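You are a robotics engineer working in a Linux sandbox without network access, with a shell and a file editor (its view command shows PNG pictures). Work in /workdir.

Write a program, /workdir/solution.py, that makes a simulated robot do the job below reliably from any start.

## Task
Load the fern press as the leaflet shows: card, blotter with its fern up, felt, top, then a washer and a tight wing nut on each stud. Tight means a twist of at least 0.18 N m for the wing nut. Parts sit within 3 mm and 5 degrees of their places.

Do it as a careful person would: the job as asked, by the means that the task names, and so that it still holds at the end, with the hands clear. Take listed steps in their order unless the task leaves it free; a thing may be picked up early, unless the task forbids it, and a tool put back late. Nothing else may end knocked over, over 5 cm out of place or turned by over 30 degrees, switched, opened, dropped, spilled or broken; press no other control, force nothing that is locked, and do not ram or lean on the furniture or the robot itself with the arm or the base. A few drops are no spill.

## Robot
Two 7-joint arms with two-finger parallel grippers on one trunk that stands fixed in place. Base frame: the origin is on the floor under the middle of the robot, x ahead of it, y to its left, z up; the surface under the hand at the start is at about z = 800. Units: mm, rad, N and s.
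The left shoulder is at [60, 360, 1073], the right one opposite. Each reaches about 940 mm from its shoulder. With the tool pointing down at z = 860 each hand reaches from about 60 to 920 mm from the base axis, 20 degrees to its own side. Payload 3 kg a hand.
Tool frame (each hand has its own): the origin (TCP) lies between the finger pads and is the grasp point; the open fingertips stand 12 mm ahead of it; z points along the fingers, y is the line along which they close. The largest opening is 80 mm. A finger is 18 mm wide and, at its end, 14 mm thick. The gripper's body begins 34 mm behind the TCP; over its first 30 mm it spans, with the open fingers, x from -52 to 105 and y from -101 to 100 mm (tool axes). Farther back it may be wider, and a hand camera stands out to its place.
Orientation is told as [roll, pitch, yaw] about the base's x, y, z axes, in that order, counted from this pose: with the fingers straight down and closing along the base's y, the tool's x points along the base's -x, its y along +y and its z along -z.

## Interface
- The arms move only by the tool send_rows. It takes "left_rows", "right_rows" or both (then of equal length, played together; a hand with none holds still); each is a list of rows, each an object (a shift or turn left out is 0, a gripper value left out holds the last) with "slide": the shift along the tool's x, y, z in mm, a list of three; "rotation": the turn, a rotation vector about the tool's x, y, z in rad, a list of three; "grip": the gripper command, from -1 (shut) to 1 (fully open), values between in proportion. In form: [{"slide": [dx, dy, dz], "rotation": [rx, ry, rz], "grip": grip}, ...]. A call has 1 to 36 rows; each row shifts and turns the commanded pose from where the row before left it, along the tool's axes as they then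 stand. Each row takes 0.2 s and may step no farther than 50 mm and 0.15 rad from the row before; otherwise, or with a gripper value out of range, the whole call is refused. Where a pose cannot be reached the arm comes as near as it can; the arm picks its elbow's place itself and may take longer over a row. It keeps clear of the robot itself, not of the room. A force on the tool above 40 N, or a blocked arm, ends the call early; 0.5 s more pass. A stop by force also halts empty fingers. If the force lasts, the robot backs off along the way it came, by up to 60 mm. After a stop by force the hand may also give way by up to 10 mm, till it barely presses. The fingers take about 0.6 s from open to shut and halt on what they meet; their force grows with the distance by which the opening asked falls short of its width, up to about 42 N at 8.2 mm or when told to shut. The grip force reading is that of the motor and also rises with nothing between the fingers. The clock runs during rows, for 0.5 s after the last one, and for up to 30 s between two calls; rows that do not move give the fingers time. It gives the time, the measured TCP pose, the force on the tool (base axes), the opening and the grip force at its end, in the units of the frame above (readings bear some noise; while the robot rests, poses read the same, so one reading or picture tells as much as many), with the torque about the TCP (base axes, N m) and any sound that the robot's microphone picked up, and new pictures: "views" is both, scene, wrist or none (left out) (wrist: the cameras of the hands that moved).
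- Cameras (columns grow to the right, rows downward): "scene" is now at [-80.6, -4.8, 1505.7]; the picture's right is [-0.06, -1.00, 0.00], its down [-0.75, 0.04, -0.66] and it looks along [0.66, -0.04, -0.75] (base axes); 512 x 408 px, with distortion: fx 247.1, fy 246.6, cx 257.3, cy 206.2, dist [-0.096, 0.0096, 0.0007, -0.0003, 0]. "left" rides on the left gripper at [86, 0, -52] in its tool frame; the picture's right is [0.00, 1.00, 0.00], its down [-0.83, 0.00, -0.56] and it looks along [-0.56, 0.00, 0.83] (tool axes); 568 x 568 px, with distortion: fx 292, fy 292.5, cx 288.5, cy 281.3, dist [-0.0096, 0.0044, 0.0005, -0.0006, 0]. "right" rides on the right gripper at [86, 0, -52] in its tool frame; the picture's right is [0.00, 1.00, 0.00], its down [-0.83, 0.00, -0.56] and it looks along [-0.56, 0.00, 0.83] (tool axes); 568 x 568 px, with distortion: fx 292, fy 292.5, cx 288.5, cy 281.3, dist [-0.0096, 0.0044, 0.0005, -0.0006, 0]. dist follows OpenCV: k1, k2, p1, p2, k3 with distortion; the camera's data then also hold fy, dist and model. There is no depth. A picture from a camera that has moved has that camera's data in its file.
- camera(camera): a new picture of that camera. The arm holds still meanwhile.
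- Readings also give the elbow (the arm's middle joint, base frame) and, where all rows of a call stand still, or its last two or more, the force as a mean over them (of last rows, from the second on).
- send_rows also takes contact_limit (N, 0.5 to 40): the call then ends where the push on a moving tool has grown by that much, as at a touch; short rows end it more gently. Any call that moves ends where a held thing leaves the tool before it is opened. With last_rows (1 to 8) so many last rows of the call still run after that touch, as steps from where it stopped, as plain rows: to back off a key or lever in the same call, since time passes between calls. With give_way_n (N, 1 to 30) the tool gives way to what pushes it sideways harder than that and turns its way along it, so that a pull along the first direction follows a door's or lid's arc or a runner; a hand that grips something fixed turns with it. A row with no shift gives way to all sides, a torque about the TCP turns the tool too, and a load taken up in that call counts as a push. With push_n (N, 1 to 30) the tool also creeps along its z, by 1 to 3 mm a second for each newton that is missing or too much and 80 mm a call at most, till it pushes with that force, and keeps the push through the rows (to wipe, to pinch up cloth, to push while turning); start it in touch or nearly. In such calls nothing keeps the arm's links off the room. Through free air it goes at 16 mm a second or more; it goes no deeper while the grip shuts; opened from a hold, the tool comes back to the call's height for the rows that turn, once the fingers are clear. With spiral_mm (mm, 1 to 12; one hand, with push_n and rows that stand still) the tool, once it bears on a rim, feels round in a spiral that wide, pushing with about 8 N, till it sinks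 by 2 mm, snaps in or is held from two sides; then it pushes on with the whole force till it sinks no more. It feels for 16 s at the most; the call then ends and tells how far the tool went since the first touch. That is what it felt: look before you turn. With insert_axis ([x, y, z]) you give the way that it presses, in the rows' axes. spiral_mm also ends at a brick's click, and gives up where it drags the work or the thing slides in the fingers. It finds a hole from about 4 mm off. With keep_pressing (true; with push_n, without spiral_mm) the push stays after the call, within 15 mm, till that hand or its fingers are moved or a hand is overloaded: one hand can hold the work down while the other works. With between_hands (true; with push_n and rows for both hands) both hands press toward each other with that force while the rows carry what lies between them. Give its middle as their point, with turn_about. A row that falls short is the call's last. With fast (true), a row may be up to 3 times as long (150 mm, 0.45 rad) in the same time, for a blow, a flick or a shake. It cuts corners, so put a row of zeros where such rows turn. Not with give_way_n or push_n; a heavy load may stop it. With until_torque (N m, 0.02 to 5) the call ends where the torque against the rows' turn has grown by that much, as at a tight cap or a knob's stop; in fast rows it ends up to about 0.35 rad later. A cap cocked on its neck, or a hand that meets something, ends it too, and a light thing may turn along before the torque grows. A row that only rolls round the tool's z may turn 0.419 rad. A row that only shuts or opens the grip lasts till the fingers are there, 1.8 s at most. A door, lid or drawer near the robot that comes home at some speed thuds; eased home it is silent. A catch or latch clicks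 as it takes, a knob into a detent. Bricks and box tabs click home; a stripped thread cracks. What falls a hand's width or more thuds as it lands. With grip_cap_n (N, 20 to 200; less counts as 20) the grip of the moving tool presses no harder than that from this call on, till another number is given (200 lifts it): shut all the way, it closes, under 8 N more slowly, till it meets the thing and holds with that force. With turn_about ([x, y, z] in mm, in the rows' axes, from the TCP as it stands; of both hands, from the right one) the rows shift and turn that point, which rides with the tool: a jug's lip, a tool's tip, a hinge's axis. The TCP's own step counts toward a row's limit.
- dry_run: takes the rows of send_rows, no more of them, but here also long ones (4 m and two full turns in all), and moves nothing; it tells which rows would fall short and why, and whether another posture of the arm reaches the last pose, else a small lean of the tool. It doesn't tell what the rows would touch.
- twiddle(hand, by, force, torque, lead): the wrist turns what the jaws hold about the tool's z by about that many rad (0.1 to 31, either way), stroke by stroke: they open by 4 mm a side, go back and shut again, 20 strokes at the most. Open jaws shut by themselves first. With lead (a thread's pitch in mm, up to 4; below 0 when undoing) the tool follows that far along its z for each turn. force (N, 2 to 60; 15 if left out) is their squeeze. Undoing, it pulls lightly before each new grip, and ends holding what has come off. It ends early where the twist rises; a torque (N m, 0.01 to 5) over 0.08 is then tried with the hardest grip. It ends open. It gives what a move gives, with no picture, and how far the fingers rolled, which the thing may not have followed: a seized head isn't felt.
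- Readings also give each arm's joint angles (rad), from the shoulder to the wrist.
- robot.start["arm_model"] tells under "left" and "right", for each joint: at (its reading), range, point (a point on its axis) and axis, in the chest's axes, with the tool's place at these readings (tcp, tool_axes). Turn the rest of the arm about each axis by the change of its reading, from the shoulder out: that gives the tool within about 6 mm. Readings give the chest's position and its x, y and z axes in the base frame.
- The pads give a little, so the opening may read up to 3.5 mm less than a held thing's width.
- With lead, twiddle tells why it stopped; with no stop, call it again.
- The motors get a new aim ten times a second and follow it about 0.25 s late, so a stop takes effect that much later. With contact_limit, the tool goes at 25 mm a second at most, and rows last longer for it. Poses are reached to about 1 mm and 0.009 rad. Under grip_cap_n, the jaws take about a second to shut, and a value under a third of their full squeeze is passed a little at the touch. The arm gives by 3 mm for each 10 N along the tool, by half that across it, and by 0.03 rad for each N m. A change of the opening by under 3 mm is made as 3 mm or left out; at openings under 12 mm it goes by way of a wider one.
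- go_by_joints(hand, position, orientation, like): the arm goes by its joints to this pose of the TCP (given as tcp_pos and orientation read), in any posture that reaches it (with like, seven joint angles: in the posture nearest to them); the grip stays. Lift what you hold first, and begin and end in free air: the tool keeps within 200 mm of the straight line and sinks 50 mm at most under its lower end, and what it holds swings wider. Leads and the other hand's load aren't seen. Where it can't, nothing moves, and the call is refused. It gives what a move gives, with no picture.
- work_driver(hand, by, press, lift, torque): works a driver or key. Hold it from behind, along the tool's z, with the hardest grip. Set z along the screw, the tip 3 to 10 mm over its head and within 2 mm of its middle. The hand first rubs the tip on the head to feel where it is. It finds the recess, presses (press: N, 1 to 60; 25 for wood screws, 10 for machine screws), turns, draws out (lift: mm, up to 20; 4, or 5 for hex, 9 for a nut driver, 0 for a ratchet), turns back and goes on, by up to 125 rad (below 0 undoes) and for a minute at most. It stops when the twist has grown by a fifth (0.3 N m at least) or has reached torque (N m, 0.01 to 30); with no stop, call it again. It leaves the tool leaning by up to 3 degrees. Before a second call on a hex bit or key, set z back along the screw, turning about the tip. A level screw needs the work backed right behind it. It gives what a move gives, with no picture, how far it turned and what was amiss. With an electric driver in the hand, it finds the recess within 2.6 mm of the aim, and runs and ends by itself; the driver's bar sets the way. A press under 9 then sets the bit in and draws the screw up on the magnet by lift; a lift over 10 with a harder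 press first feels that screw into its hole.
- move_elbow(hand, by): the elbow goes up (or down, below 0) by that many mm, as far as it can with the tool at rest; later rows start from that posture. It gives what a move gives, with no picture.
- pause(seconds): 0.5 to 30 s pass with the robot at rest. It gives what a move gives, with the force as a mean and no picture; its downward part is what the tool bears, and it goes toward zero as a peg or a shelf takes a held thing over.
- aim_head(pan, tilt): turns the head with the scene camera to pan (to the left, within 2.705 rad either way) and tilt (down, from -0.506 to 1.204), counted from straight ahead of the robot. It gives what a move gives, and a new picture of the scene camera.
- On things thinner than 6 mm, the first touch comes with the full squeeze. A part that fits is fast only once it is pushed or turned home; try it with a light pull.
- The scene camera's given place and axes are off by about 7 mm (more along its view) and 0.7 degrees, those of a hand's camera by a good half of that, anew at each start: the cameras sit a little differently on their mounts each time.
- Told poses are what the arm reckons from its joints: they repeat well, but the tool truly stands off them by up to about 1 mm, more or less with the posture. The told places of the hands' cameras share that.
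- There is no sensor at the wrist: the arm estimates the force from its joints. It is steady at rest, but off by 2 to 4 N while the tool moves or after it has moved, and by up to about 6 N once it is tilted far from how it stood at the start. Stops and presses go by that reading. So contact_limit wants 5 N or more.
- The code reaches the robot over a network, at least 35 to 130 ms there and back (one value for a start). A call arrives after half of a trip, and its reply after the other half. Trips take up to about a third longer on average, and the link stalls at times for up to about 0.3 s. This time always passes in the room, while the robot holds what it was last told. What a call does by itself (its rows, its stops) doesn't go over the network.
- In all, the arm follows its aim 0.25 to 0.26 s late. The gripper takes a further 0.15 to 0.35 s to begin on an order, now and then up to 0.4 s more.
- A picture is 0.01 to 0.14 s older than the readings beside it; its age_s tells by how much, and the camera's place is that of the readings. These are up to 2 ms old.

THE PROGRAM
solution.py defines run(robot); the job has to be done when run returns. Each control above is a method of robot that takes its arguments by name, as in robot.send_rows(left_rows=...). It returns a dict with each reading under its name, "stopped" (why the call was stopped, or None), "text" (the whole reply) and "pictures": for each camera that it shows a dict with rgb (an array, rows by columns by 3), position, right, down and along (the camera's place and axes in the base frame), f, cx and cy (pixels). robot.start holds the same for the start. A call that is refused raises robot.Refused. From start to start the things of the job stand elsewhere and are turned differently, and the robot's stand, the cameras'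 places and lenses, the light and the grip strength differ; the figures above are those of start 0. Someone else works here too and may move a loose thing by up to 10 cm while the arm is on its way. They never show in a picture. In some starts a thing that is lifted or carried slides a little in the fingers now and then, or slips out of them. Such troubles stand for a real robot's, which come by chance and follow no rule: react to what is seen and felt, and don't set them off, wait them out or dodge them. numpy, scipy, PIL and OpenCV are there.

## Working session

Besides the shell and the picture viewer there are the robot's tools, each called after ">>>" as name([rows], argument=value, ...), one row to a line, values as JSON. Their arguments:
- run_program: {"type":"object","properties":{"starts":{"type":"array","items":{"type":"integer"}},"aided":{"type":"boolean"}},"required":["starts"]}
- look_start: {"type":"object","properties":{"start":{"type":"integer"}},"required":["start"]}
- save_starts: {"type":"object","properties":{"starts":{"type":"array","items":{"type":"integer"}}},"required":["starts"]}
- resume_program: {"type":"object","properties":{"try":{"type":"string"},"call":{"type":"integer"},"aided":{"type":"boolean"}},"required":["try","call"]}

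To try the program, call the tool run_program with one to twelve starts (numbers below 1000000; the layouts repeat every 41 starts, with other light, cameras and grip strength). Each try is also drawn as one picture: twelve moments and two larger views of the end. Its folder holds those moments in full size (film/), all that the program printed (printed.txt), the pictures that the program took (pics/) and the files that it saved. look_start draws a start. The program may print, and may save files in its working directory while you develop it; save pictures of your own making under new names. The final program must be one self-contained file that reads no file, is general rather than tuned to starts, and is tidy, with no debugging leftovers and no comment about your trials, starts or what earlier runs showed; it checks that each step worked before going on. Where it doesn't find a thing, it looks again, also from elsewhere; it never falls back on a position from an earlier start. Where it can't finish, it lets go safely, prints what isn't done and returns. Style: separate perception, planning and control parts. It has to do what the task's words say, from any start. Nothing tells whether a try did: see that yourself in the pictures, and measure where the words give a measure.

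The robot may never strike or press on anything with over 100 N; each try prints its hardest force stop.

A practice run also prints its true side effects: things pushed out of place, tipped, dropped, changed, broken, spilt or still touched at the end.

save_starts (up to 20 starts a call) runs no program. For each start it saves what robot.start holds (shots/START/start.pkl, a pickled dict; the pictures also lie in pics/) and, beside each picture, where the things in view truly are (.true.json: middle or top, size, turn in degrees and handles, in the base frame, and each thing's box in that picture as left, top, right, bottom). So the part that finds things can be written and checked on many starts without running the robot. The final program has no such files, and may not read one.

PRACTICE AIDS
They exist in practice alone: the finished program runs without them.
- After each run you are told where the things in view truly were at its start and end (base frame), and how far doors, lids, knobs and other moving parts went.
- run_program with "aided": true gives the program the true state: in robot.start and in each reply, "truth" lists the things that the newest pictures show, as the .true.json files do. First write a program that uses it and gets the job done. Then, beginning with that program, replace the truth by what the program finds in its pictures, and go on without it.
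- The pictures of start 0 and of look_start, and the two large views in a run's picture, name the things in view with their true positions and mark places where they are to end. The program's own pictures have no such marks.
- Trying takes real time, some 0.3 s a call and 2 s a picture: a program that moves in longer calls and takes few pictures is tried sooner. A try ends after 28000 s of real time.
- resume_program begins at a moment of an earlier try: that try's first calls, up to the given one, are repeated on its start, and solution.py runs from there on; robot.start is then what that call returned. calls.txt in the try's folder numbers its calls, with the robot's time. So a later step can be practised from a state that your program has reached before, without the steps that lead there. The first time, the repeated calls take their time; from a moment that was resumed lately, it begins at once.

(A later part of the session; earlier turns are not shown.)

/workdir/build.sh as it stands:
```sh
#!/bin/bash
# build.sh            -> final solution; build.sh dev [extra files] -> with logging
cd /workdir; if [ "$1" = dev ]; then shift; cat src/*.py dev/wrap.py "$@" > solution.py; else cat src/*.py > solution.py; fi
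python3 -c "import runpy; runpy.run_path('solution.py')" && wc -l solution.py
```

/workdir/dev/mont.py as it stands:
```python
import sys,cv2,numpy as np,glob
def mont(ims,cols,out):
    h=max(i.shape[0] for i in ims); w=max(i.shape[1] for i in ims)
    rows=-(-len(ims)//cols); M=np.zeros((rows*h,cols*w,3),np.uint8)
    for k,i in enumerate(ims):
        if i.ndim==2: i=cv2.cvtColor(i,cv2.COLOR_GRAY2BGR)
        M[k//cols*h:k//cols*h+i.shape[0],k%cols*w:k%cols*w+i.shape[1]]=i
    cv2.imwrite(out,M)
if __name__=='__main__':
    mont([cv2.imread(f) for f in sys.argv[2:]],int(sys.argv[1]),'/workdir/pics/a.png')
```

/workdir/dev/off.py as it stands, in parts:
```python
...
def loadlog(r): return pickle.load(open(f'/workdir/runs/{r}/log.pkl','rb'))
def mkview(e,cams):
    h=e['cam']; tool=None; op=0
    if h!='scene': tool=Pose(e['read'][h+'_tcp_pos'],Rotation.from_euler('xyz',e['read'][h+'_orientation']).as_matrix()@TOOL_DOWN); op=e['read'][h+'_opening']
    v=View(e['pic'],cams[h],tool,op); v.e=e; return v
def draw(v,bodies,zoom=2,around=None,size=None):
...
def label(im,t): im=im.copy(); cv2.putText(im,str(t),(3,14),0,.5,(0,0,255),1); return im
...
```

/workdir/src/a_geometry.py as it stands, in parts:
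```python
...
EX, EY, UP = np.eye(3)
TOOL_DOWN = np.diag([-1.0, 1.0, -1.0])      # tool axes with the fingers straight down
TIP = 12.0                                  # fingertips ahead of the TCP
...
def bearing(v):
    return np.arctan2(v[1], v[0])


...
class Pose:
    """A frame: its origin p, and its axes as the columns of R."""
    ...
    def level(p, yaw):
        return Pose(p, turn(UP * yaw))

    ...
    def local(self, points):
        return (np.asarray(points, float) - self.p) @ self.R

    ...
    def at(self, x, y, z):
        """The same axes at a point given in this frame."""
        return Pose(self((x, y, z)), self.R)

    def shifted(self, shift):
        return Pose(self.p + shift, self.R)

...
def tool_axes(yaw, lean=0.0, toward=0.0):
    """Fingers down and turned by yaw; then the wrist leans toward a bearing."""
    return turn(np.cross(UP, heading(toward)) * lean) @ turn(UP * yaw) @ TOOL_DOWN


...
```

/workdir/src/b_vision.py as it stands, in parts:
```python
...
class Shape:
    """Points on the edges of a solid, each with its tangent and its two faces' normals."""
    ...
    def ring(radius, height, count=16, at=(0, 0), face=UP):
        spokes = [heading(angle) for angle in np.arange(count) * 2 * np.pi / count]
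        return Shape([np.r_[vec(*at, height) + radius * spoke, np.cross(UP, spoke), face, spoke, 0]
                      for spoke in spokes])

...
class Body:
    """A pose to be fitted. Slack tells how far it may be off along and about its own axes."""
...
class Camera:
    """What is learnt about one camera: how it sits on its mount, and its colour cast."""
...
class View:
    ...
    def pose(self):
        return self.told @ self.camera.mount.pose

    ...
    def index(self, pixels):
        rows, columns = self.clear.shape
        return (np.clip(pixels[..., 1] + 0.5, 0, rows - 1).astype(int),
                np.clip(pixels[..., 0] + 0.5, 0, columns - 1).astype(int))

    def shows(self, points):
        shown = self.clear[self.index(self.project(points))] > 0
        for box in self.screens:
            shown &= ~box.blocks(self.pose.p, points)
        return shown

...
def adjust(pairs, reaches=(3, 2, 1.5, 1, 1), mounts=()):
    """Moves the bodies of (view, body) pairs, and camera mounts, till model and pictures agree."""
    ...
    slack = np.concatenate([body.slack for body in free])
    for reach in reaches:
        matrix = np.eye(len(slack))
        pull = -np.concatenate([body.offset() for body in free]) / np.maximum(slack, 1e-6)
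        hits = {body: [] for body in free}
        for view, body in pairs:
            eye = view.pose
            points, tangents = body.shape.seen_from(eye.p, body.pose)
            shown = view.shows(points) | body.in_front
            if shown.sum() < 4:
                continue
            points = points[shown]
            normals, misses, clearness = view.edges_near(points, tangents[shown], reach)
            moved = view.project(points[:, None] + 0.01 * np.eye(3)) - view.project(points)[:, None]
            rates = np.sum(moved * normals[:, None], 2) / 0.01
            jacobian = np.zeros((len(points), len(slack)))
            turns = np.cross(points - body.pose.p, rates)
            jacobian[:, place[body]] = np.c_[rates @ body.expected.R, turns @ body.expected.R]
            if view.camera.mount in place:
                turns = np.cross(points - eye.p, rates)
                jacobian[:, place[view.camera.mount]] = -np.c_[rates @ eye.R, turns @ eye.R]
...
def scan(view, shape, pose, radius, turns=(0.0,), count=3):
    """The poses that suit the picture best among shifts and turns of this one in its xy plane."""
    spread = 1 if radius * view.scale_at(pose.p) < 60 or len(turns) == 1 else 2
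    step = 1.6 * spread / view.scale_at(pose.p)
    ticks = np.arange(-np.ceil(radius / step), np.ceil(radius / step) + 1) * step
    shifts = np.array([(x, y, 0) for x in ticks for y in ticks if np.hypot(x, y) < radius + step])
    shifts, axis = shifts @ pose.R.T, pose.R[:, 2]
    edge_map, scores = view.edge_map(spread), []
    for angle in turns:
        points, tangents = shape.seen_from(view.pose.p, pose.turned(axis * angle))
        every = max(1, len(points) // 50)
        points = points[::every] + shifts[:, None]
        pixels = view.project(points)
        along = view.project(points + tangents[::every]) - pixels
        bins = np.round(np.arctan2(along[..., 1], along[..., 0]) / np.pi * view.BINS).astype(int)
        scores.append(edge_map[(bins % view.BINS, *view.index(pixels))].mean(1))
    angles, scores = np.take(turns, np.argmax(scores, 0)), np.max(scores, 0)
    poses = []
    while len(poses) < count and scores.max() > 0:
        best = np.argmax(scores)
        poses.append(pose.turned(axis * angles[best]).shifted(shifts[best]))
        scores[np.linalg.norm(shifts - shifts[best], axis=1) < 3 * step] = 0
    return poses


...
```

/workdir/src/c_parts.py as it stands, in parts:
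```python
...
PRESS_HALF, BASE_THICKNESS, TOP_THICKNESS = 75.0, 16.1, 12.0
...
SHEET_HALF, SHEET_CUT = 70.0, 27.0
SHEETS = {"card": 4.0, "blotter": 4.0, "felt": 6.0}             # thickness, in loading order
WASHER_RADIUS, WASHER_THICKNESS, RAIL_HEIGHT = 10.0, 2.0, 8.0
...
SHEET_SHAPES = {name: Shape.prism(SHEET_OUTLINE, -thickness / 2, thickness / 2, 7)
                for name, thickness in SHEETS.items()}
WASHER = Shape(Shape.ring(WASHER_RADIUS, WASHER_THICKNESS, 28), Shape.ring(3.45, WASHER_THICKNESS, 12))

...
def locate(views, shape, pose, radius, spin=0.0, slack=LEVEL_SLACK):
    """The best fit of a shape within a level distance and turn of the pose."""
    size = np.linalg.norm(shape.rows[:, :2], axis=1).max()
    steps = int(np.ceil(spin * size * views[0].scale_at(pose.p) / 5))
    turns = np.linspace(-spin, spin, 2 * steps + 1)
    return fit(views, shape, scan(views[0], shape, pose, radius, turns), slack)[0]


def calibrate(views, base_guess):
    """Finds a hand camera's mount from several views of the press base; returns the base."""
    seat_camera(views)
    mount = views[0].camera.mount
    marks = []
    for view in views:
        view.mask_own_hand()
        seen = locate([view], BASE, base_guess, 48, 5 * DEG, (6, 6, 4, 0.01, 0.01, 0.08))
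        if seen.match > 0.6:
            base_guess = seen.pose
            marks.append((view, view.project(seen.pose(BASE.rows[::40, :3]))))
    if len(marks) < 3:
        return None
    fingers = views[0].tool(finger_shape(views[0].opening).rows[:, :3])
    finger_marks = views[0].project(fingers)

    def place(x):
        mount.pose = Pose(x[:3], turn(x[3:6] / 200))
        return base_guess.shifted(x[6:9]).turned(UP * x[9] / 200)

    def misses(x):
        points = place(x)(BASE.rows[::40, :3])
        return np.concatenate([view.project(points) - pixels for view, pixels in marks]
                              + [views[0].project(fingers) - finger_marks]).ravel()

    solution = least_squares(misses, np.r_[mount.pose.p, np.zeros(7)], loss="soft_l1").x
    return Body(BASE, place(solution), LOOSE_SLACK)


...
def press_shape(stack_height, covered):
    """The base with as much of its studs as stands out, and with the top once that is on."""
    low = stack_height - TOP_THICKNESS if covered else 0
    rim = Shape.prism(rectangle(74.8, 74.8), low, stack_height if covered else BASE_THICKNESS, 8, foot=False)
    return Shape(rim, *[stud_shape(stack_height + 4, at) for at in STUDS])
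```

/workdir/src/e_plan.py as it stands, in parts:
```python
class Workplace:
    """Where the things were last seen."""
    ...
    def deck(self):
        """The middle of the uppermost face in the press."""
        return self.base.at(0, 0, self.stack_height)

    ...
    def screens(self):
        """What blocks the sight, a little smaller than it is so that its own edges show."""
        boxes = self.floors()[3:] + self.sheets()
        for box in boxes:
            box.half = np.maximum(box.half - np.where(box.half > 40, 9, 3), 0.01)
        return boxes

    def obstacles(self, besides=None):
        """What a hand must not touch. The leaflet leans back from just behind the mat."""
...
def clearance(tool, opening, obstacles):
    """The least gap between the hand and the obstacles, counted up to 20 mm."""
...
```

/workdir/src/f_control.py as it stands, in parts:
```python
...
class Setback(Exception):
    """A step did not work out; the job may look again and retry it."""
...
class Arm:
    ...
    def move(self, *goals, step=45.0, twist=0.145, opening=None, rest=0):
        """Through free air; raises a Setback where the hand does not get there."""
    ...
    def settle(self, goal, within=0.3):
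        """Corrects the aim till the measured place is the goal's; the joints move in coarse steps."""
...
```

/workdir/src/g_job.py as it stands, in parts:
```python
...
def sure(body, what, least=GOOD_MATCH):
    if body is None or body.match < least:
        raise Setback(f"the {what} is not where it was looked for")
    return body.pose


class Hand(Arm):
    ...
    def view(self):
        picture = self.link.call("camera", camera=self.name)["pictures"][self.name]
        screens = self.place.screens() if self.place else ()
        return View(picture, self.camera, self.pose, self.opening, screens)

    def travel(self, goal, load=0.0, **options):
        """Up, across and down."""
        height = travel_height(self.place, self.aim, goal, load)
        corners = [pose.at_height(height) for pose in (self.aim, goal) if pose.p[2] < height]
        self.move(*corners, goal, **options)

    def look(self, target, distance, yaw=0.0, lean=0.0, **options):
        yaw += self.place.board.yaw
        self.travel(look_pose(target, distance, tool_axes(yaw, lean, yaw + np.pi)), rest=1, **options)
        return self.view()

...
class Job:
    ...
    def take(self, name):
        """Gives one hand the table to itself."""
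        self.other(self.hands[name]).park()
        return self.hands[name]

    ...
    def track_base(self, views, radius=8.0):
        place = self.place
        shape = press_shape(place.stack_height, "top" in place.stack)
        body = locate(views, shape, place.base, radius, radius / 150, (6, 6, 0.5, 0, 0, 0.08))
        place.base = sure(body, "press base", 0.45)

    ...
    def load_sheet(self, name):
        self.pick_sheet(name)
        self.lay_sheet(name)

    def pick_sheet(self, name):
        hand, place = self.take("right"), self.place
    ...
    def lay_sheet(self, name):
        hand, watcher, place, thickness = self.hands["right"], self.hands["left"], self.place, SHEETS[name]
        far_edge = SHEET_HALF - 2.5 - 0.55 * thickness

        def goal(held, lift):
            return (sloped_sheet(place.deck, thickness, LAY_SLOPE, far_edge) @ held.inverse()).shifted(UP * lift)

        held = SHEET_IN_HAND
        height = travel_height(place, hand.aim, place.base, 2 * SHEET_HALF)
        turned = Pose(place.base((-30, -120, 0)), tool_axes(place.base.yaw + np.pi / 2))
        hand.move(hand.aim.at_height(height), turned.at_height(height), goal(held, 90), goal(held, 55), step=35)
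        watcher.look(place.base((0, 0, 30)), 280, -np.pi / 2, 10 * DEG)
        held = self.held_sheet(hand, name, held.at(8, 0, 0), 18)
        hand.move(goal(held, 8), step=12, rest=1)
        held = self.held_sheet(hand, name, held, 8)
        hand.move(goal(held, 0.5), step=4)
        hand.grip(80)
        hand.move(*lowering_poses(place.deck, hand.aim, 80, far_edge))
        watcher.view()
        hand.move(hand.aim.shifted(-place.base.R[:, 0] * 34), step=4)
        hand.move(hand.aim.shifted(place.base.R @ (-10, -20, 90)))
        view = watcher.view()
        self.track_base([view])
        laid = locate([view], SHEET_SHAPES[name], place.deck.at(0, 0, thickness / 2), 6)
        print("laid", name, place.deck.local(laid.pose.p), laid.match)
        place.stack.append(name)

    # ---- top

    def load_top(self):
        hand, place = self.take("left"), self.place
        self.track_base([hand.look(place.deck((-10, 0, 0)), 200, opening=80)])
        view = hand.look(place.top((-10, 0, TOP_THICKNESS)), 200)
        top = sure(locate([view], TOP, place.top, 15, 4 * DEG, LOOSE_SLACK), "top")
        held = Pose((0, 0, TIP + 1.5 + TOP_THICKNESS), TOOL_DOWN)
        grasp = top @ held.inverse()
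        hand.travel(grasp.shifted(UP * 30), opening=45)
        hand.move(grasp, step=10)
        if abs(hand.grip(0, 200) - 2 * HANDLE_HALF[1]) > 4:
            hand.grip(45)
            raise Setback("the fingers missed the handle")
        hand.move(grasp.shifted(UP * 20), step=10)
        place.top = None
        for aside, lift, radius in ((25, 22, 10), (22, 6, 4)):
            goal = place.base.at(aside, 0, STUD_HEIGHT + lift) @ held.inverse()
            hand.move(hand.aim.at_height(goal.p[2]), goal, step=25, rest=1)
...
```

>>> run_program(starts=[4,14])

```text
start 4: the program ran to its end; ended at 419 s after 278 calls; force stops 0; side effects: none; picture: runs/022_start4/film.png
truly, at the start (base frame, mm): brown backing card middle [745.0, -215.0, 879.0], turned -90.0 degrees; fern blotter middle [635.0, -215.0, 879.0], turned -90.0 degrees; blue felt pad middle [690.0, -215.0, 879.0], turned -90.0 degrees; press top middle [680.0, 215.0, 839.0], turned -90.0 degrees; washer middle [530.0, 75.0, 818.0], turned -90.0 degrees; washer middle [530.0, 25.0, 818.0], turned -90.0 degrees; washer middle [530.0, -25.0, 818.0], turned -90.0 degrees; washer middle [530.0, -75.0, 818.0], turned -90.0 degrees; wing nut middle [543.0, 116.0, 816.0], turned -101.0 degrees; wing nut middle [486.0, -89.0, 816.0], turned 22.0 degrees; wing nut middle [507.0, -137.0, 816.0], turned 57.0 degrees; wing nut middle [564.0, -224.0, 816.0], turned 106.0 degrees; fern press board middle [630.0, 0.0, 814.0], turned -90.0 degrees; press base middle [675.0, 0.0, 838.0], turned -90.0 degrees; fern press leaflet middle [925.0, 201.0, 933.0], turned -90.0 degrees
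truly, at the end (base frame, mm): brown backing card middle [673.0, 1.0, 828.0], turned 90.0 degrees; press top middle [675.0, 0.0, 856.0], turned -90.0 degrees; washer middle [616.0, 60.0, 853.0], turned -180.0 degrees; wing nut middle [543.0, 113.0, 816.0], turned -101.0 degrees; wing nut middle [486.0, -89.0, 816.0], turned 22.0 degrees; wing nut middle [507.0, -137.0, 816.0], turned 57.0 degrees; wing nut middle [564.0, -224.0, 816.0], turned 106.0 degrees; fern press board middle [630.0, 0.0, 814.0], turned -90.0 degrees; press base middle [675.0, 0.0, 838.0], turned -90.0 degrees; top plan chest drawer middle [792.0, -320.0, 532.0], slid to 0.0 (shut 0.0, open 613.0)
truly, parts that move: top plan chest drawer slides from 0 (shut) to 613 (open) mm: 0 at the start, 0 to 0 on the way, 0 at the end

start 14: the program ran to its end; ended at 241 s after 150 calls; force stops 0; side effects: none; picture: runs/022_start14/film.png
truly, at the start (base frame, mm): brown backing card middle [645.0, -165.0, 879.0], turned -90.0 degrees; fern blotter middle [535.0, -165.0, 879.0], turned -90.0 degrees; blue felt pad middle [590.0, -165.0, 879.0], turned -90.0 degrees; press top middle [580.0, 265.0, 839.0], turned -90.0 degrees; washer middle [430.0, 125.0, 818.0], turned -90.0 degrees; washer middle [430.0, 75.0, 818.0], turned -90.0 degrees; washer middle [430.0, 25.0, 818.0], turned -90.0 degrees; washer middle [430.0, -25.0, 818.0], turned -90.0 degrees; wing nut middle [440.0, 163.0, 816.0], turned 149.0 degrees; wing nut middle [368.0, -24.0, 806.0], turned -113.0 degrees; wing nut middle [478.0, -118.0, 816.0], turned -60.0 degrees; wing nut middle [381.0, -136.0, 816.0], turned 172.0 degrees; fern press leaflet middle [826.0, 255.0, 933.0], turned -89.0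 degrees; press base middle [575.0, 50.0, 838.0], turned -90.0 degrees; fern press board middle [530.0, 50.0, 814.0], turned -90.0 degrees; rinsing jar middle [670.0, -570.0, 850.0], turned 90.0 degrees
truly, at the end (base frame, mm): brown backing card middle [573.0, 50.0, 828.0], turned 91.0 degrees; fern blotter middle [577.0, 50.0, 832.0], turned -91.0 degrees; blue felt pad middle [573.0, 50.0, 837.0], turned 91.0 degrees; press top middle [568.0, 51.0, 883.0], turned -90.0 degrees; washer middle [430.0, 125.0, 818.0], turned -90.0 degrees; washer middle [430.0, 75.0, 818.0], turned -90.0 degrees; washer middle [430.0, 25.0, 818.0], turned -90.0 degrees; washer middle [430.0, -25.0, 818.0], turned -90.0 degrees; wing nut middle [440.0, 163.0, 816.0], turned 149.0 degrees; wing nut middle [368.0, -24.0, 806.0], turned -113.0 degrees; wing nut middle [478.0, -118.0, 816.0], turned -60.0 degrees; wing nut middle [381.0, -136.0, 816.0], turned 172.0 degrees; fern press board middle [530.0, 50.0, 814.0], turned -90.0 degrees; press base middle [575.0, 50.0, 838.0], turned -90.0 degrees
```

```bash
cd /workdir; cut -c1-150 runs/022_start4/out.txt; echo; tail -22 runs/022_start14/out.txt | cut -c1-150
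```

```text
22s #12   [4] press base 0.00 [675.2   0.4 809.7] yaw -0.1 tilt 0.6
41s #22   [8] press base 0.00 [674.8   0.7 809.6] yaw 0.0 tilt 0.2
41s #22   [8] press base 0.90 [674.9   0.2 810.1] yaw 0.0 tilt 0.2
0s #30   [12] card 0.88 [ 745.2 -215.   880.1] yaw -178.6 tilt 90.1
0s #32   [13] card 0.91 [ 745.1 -215.   880.1] yaw -150.6 tilt 90.1
0s #39   [15] held card 0.91 [684.   -2.1 920.7] yaw -1.1 tilt 33.8
0s #39   [15] press base 0.91 [675.2  -0.1 809.7] yaw -0.0 tilt 0.2
0s #41   [16] held card 0.88 [683.1  -0.3 873.8] yaw -0.4 tilt 33.4
0s #41   [16] press base 0.91 [674.8   0.1 809.9] yaw -0.4 tilt 0.2
0s #48   [18] press base 0.91 [674.7  -0.3 810.2] yaw -0.3 tilt 0.2
0s #48 laid card [-1.3 -1.3  2. ] 0.6914893617021277
0s #51   [19] blotter 0.96 [ 635.1 -215.   879.8] yaw -103.5 tilt 90.0
0s #53   [20] blotter 0.94 [ 635.1 -215.   879.8] yaw -114.5 tilt 90.0
0s #60   [22] held blotter 0.93 [683.5   0.1 925.1] yaw -0.3 tilt 33.7
0s #60   [22] press base 0.83 [674.9   0.1 810. ] yaw -0.3 tilt 0.2
0s #62   [23] held blotter 0.87 [683.6  -0.1 877.7] yaw -0.2 tilt 33.1
0s #62   [23] press base 0.83 [674.6   0.3 810.3] yaw -0.4 tilt 0.2
0s #69   [25] press base 0.79 [675.3  -0.4 810.4] yaw -0.1 tilt 0.2
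0s #69 laid blotter [ 1.9 -0.3  2. ] 0.7978723404255319
0s #72   [26] felt 0.94 [ 690.3 -215.2  879.7] yaw 160.3 tilt 90.2
0s #74   [27] felt 0.93 [ 690.1 -215.   879.9] yaw 165.6 tilt 90.1
0s #81   [29] held felt 0.78 [682.8  -1.4 929.2] yaw -0.2 tilt 33.1
0s #81   [29] press base 0.84 [675.2   0.  810.1] yaw -0.2 tilt 0.2
0s #83   [30] held felt 0.73 [681.6  -1.2 882.4] yaw -0.9 tilt 33.8
0s #83   [30] press base 0.89 [675.4   0.2 810.4] yaw -0.2 tilt 0.2
0s #90   [32] press base 0.69 [675.1  -0.2 810.5] yaw -0.1 tilt 0.2
0s #90 laid felt [-2.4 -0.3  3. ] 0.8617021276595744
0s #93   [33] press base 0.70 [674.8   0.1 810. ] yaw -0.0 tilt 0.2
0s #95   [34] top 1.00 [680.2 215.3 823.5] yaw 0.0 tilt 0.2
0s #101   [35] held top 0.77 [700.   -0.3 890.5] yaw 0.0 tilt 0.3
0s #101   [35] press base 0.85 [675.    0.3 809.5] yaw 0.1 tilt 0.2
0s #103   [36] held top 0.76 [697.3   1.  873.6] yaw 0.0 tilt 0.6
0s #103   [36] press base 0.92 [674.9   0.3 809.7] yaw 0.1 tilt 0.2
184s #110 top above seat [-0.3 -0.4  0.7]
0s #113   [37] press base 0.87 [674.9  -0.4 810.4] yaw 0.1 tilt 0.2
0s #119   [39] washer 1.00 [530.  -74.6 818.1] yaw -0.1 tilt 0.2
206s #125 touch [ 0.3  0.2 11.6] [0.  0.4 1.5]
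207s #126 press [ 0.4  0.3 11.6] [-0.5  0.1  3.9]
208s #127 pinch 18.5 [ 0.5  0.1 11.6] [-1.9  0.1  4.5]
0s #135   [43] stud 0.94 [614.8 -59.5 810.2] yaw 0.1 tilt 0.2
0s #135 held [ 0.5 -0.  11.6] [-0.3  0.  12.1] 0.3702699248125295 0.85
224s #138 on stud False [  0.5   0.1 -11.6]
0s #146   [47] washer 1.00 [530.1 -24.3 817.9] yaw -0.1 tilt 0.2
242s #152 touch [ 0.3  0.8 12. ] [-0.8  1.7 -0.7]
243s #153 press [ 0.2  0.2 11.9] [-0.2  1.5  1.9]
244s #154 pinch 18.7 [ 0.3 -0.  11.9] [-0.1  0.2  2.9]
0s #162   [51] stud 0.95 [734.7 -59.3 810.4] yaw 0.1 tilt 0.2
0s #162 held [ 0.3  0.  11.9] [-0.8  0.3 12.1] 0.7089378219458528 0.9
260s #166 on stud False [  0.2  -0.4 -11.8]
0s #175   [55] washer 1.00 [530.3  75.1 817.5] yaw -0.1 tilt 0.2
285s #184 touch [-0.4 -0.8 12. ] [-0.1 -3.6  2.7]
286s #185 press [-0.4 -0.3 12. ] [ 0.  -4.6  4.5]
287s #186 pinch 18.7 [-0.2 -0.3 12. ] [ 0.5 -4.1  4.5]
0s #194   [59] stud 0.88 [735.3  60.  809.9] yaw 0.1 tilt 0.2
0s #194 held [-0.2  0.  12. ] [-1.4  0.5 12.2] 1.2835916776747276 0.925
304s #199 on stud False [ -0.1  -0.1 -10.7]
0s #207   [63] washer 0.93 [530.6  25.1 817.6] yaw -0.1 tilt 0.2
326s #217 touch [ 0.2  0.4 11.9] [ 1.5 -5.3  0.3]
327s #218 press [ 0.3  0.4 11.9] [ 1.2 -5.3  2.2]
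328s #219 pinch 18.5 [ 0.4  0.4 11.9] [ 1.9 -5.   2.7]
0s #227   [67] stud 0.86 [615.3  60.  809.6] yaw 0.1 tilt 0.2
0s #227 held [ 0.4 -0.  11.9] [-0.3  0.6 12.1] 1.427109267380525 0.95
343s #230 on stud False [ -0.   -0.1 -12. ]
0s #243 left [array([-85., 117.,   6.])]
0s #260 right [array([-145.,  -88.,    5.]), array([-126., -133.,    5.]), array([ -71., -222.,    5.])]
0s #278 END real 693 cpu 17 pictures 92

0s #93   [33] press base 0.74 [574.3  50.7 809. ] yaw 0.3 tilt 0.8
0s #95   [34] top 0.92 [579.2 264.8 824.5] yaw 0.1 tilt 0.8
0s #101   [35] held top 0.74 [600.4  50.7 886.9] yaw 0.3 tilt 0.4
0s #101   [35] press base 0.69 [574.4  50.3 809. ] yaw 0.2 tilt 0.8
0s #103   [36] held top 0.81 [597.7  50.2 872.2] yaw 0.3 tilt 0.6
0s #103   [36] press base 0.61 [574.6  46.4 808.7] yaw 0.3 tilt 0.8
170s #105 top above seat [ 0.7 -0.  29.1]
Traceback (most recent call last):
  File "solution.py", line 1191, in run
    Job(robot).run()
    ~~~~~~~~~~~~~~^^
  File "solution.py", line 1185, in run
    self.attempt(self.load_top, tries=2)
    ~~~~~~~~~~~~^^^^^^^^^^^^^^^^^^^^^^^^
  File "solution.py", line 983, in attempt
    return step(*arguments)
  File "solution.py", line 1134, in load_top
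    raise RuntimeError("top did not go on")
RuntimeError: top did not go on
0s #115 left [array([-91., 110.,   3.])]
0s #132 right [array([-163.,  -76.,    3.]), array([-150., -194.,    4.]), array([ -50., -172.,    5.])]
0s #150 END real 390 cpu 15 pictures 59
```

```bash
cd /workdir; sed -i 's/Link.now = r.get(.clock., 0)/Link.now = self.readings["clock"]/' dev/wrap.py
cat >> dev/off.py <<'E'
def _load(x):
    if isinstance(x, dict): return Pose(*x['POSE']) if 'POSE' in x else {k: _load(v) for k, v in x.items()}
    if isinstance(x, (list, tuple, set)): return type(x)(_load(v) for v in x)
    return x
class Run:
    """Views of a logged try, with the cameras and the workplace as the program had them."""
    def __init__(s,r): s.name=r; s.L=loadlog(r)
    def tags(s,t): return [i for i,e in enumerate(s.L) if e['tag'].startswith(t)]
    def place(s,i):
        p=Workplace(Pose()); p.__dict__.update(_load(s.L[i]['place'])); return p
    def __getitem__(s,i):
        e=s.L[i]; h=e['cam']
        if 'rgb' not in e['pic']: e=dict(e,pic=dict(e['pic'],rgb=cv2.imdecode(e['pic']['png'],1)))
        c=Camera(); last=[x for x in s.L if x['cam']==h][-1]
        if last['mount']: c.mount.pose=Pose(**last['mount']); c.gains=last['gains']
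        v=mkview(e,{h:c})
        if e['place']: v.screens=s.place(i).screens()
        return v
def out(ims,cols): mont(ims,cols,'/workdir/pics/a.png')
E
cat > /tmp/a.py <<'E'
import sys; sys.path.insert(0,'/workdir/dev')
from off import *
r=Run('022_start14'); ims=[]
for i in (35,36):
    v=r[i]; p=r.place(i+1); b=Body(press_shape(p.stack_height,False),p.base)
    ims.append(draw(v,[b],1.4)[:330])
r=Run('022_start4'); row=[]
for i in (39,40,43,44):
    v=r[i]; row.append(draw(v,[],3,v.tool((0,0,20 if i>39 else 30)),(397,330)))
ims+= [np.hstack(row[:2]),np.hstack(row[2:])]
out([i[:,:794] for i in ims],2)
E
python3 /tmp/a.py
```

```text
(no output)
```

View /workdir/pics/a.png

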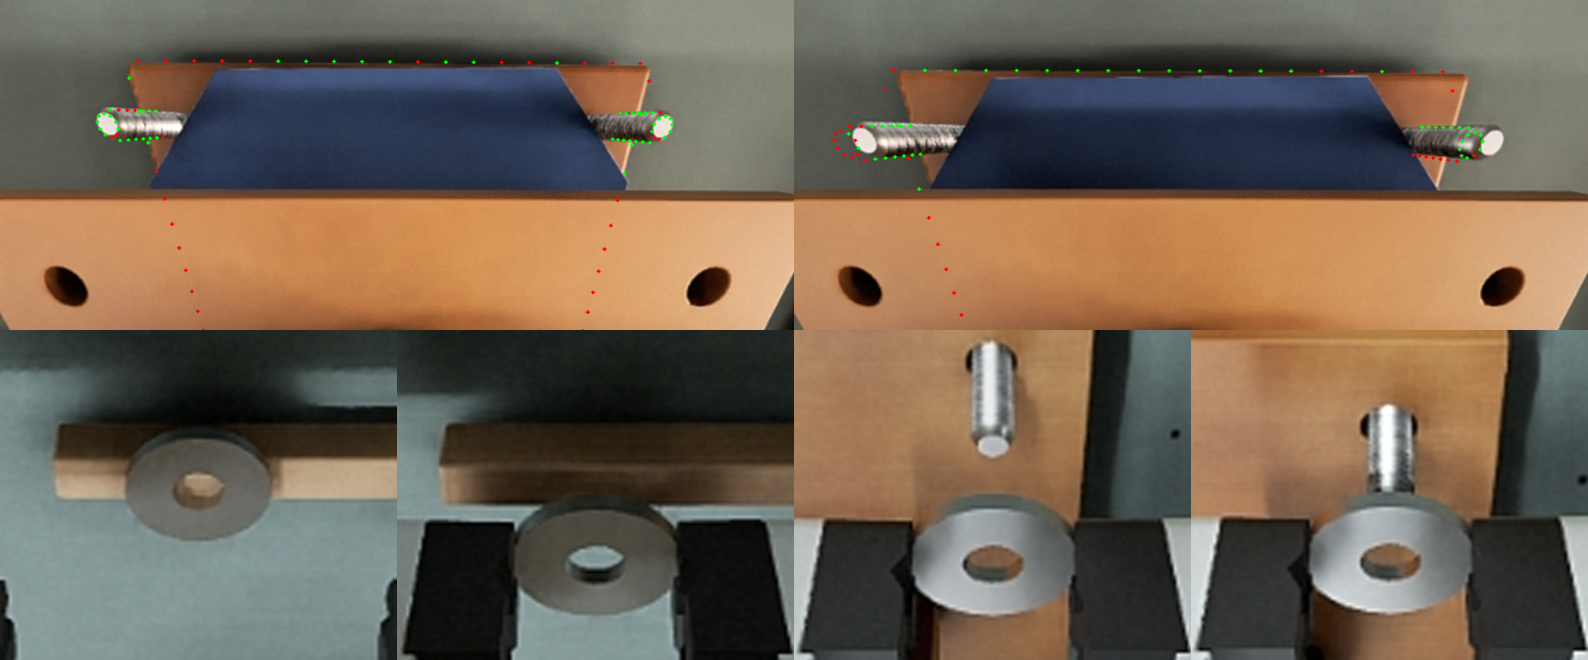

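```bash
cd /workdir; python3 - <<'E'
p='src/b_vision.py'; s=open(p).read()
s=s.replace('''        every = max(1, len(points) // 50)
''','''        shown = view.shows(points)
        if radius < 30 and shown.sum() > 12:
            points, tangents = points[shown], tangents[shown]
        every = max(1, len(points) // 50)
''')
open(p,'w').write(s)
p='src/c_parts.py'; s=open(p).read()
s=s.replace("scan(views[0], shape, pose, radius, turns), slack)[0]","[pose] + scan(views[0], shape, pose, radius, turns), slack)[0]")
s=s.replace("            base_guess = seen.pose\n","            base_guess = Pose.level(seen.pose.p, seen.pose.yaw)\n")
s=s.replace("WASHER = Shape(Shape.ring(WASHER_RADIUS, WASHER_THICKNESS, 28), Shape.ring(3.45, WASHER_THICKNESS, 12))",
"""WASHER = Shape(Shape.ring(WASHER_RADIUS, WASHER_THICKNESS, 28), Shape.ring(WASHER_RADIUS, 0, 28, face=-UP),
               Shape.ring(-3.45, WASHER_THICKNESS, 16), Shape.ring(-3.45, 0, 8, face=-UP))""")
open(p,'w').write(s)
E
cat > /tmp/a.py <<'E'
import sys; sys.path.insert(0,'/workdir/dev')
from off import *
r=Run('022_start4'); row=[]
for i in (39,47,55,63):
    v=r[i]; w=locate([v,r[i-1]],WASHER,Pose(v.tool((0,0,32))),4,0,(4,4,2,0,0,0))
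    o=[]
    for j in (i+1,i+4):
        v=r[j]; b=Body(WASHER,v.tool@Pose((0,0,12),TOOL_DOWN),(2,.5,2,.01,.2,0),True); adjust([(v,b)]); o+=[v.tool.local(b.pose.p),round(b.match,2)]
    print(w.pose.p,round(w.match,2),*o)
for n in ('022_start4','022_start14'):
    r=Run(n)
    for i in r.tags('nut'): row.append(label(draw(r[i],[],3,r.L[i]['spot'],(250,230)),i))
out(row,6)
E
python3 /tmp/a.py
```

```text
[529.99 -74.59 818.11] 0.97 [-1.46  0.05 12.84] 0.87 [-0.19  0.02 12.06] 0.87
[530.1  -24.3  817.92] 0.95 [-0.98 -0.21 12.74] 0.92 [-0.6   0.33 11.94] 0.89
[530.33  75.13 817.49] 0.85 [-1.94 -0.16 12.68] 0.9 [-1.49  0.52 12.34] 0.92
[530.67  25.17 817.72] 0.74 [-0.91 -0.21 12.67] 0.87 [-0.63  0.61 12.38] 0.92
```

View /workdir/pics/a.png

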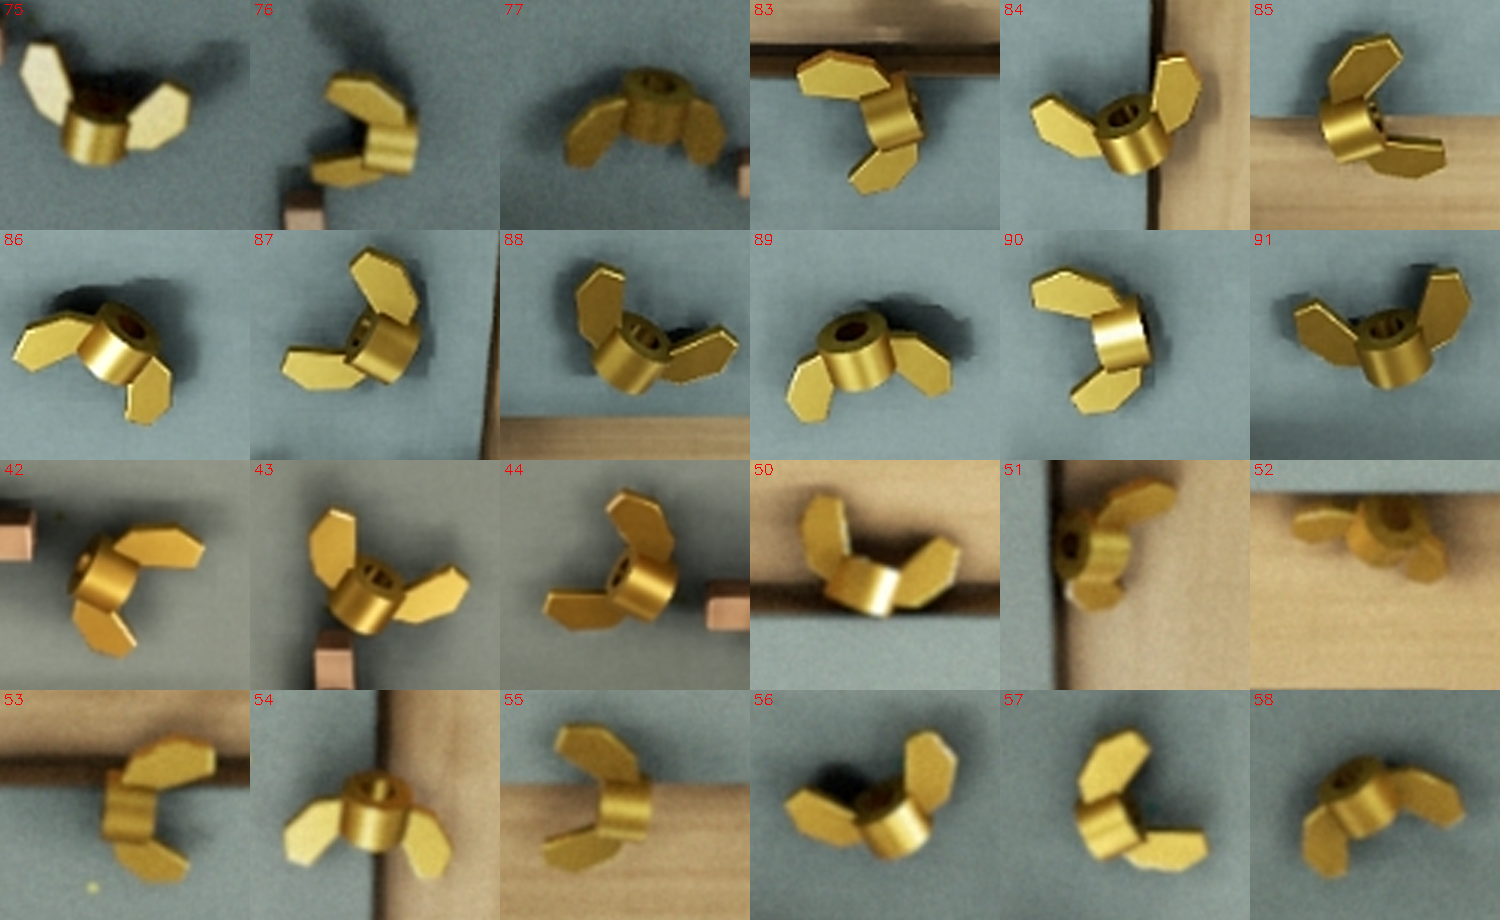

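```bash
cd /workdir; python3 - <<'E'
p='src/g_job.py'; s=open(p).read()
a=s.index("        watcher.view()\n"); b=s.index("    # ---- top")
s=s[:a]+'''        hand.move(hand.aim.shifted(-place.base.R[:, 0] * 34), step=4)
        hand.move(hand.aim.shifted(place.base.R @ (-10, -20, 90)))

    def square_sheet(self, name):
        """Checks that the sheet lies flat between the studs, and nudges it to the middle."""
        hand, place = self.take("right"), self.place
        for nudges_left in (2, 1, 0):
            view = hand.look(place.deck((-10, 0, 0)), 190, opening=80)
            self.track_base([view])
            seat = place.deck.at(0, 0, SHEETS[name] / 2)
            off = seat.local(sure(locate([view], SHEET_SHAPES[name], seat, 5), f"laid {name}").p)
            print("laid", name, off)
            axis = np.argmax(np.abs(off))
            if abs(off[axis]) < 1.3 or not nudges_left:
                break
            stroke = nudge_stroke(place, place.base.R[:, axis] * np.sign(off[axis]))
            if stroke:
                hand.travel(stroke[0].shifted(UP * 10), opening=NUDGE_OPENING)
                hand.settle(stroke[0], 0.5)
                hand.move(hand.aim.shifted(stroke[1].p - hand.pose.p), step=1.5)
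                hand.move(stroke[0])
        if np.linalg.norm(off) > 3:
            raise Setback(f"the {name} lies off its place")
        place.stack.append(name)

'''+s[b:]
s=s.replace("        self.lay_sheet(name)\n","        self.lay_sheet(name)\n        self.square_sheet(name)\n")
open(p,'w').write(s)
E
cat >> src/e_plan.py <<'E'


NUDGE_OPENING = 36.0


def nudge_stroke(place, outward):
    """Where the fingers' sides begin and end to push a sheet in from one side, or None."""
    end = place.base((0, 0, BASE_THICKNESS + 1.2 + TIP)) + outward * (SHEET_HALF + 9)
    for yaw in sorted((bearing(outward), bearing(-outward)), key=abs):
        stroke = [Pose(end + outward * back, tool_axes(yaw)) for back in (8, 0)]
        if clearance(stroke[0], NUDGE_OPENING, place.obstacles()) > 1:
            return stroke
    return None
E
./build.sh dev dev/after1.py
```

```text
1302 solution.py
```

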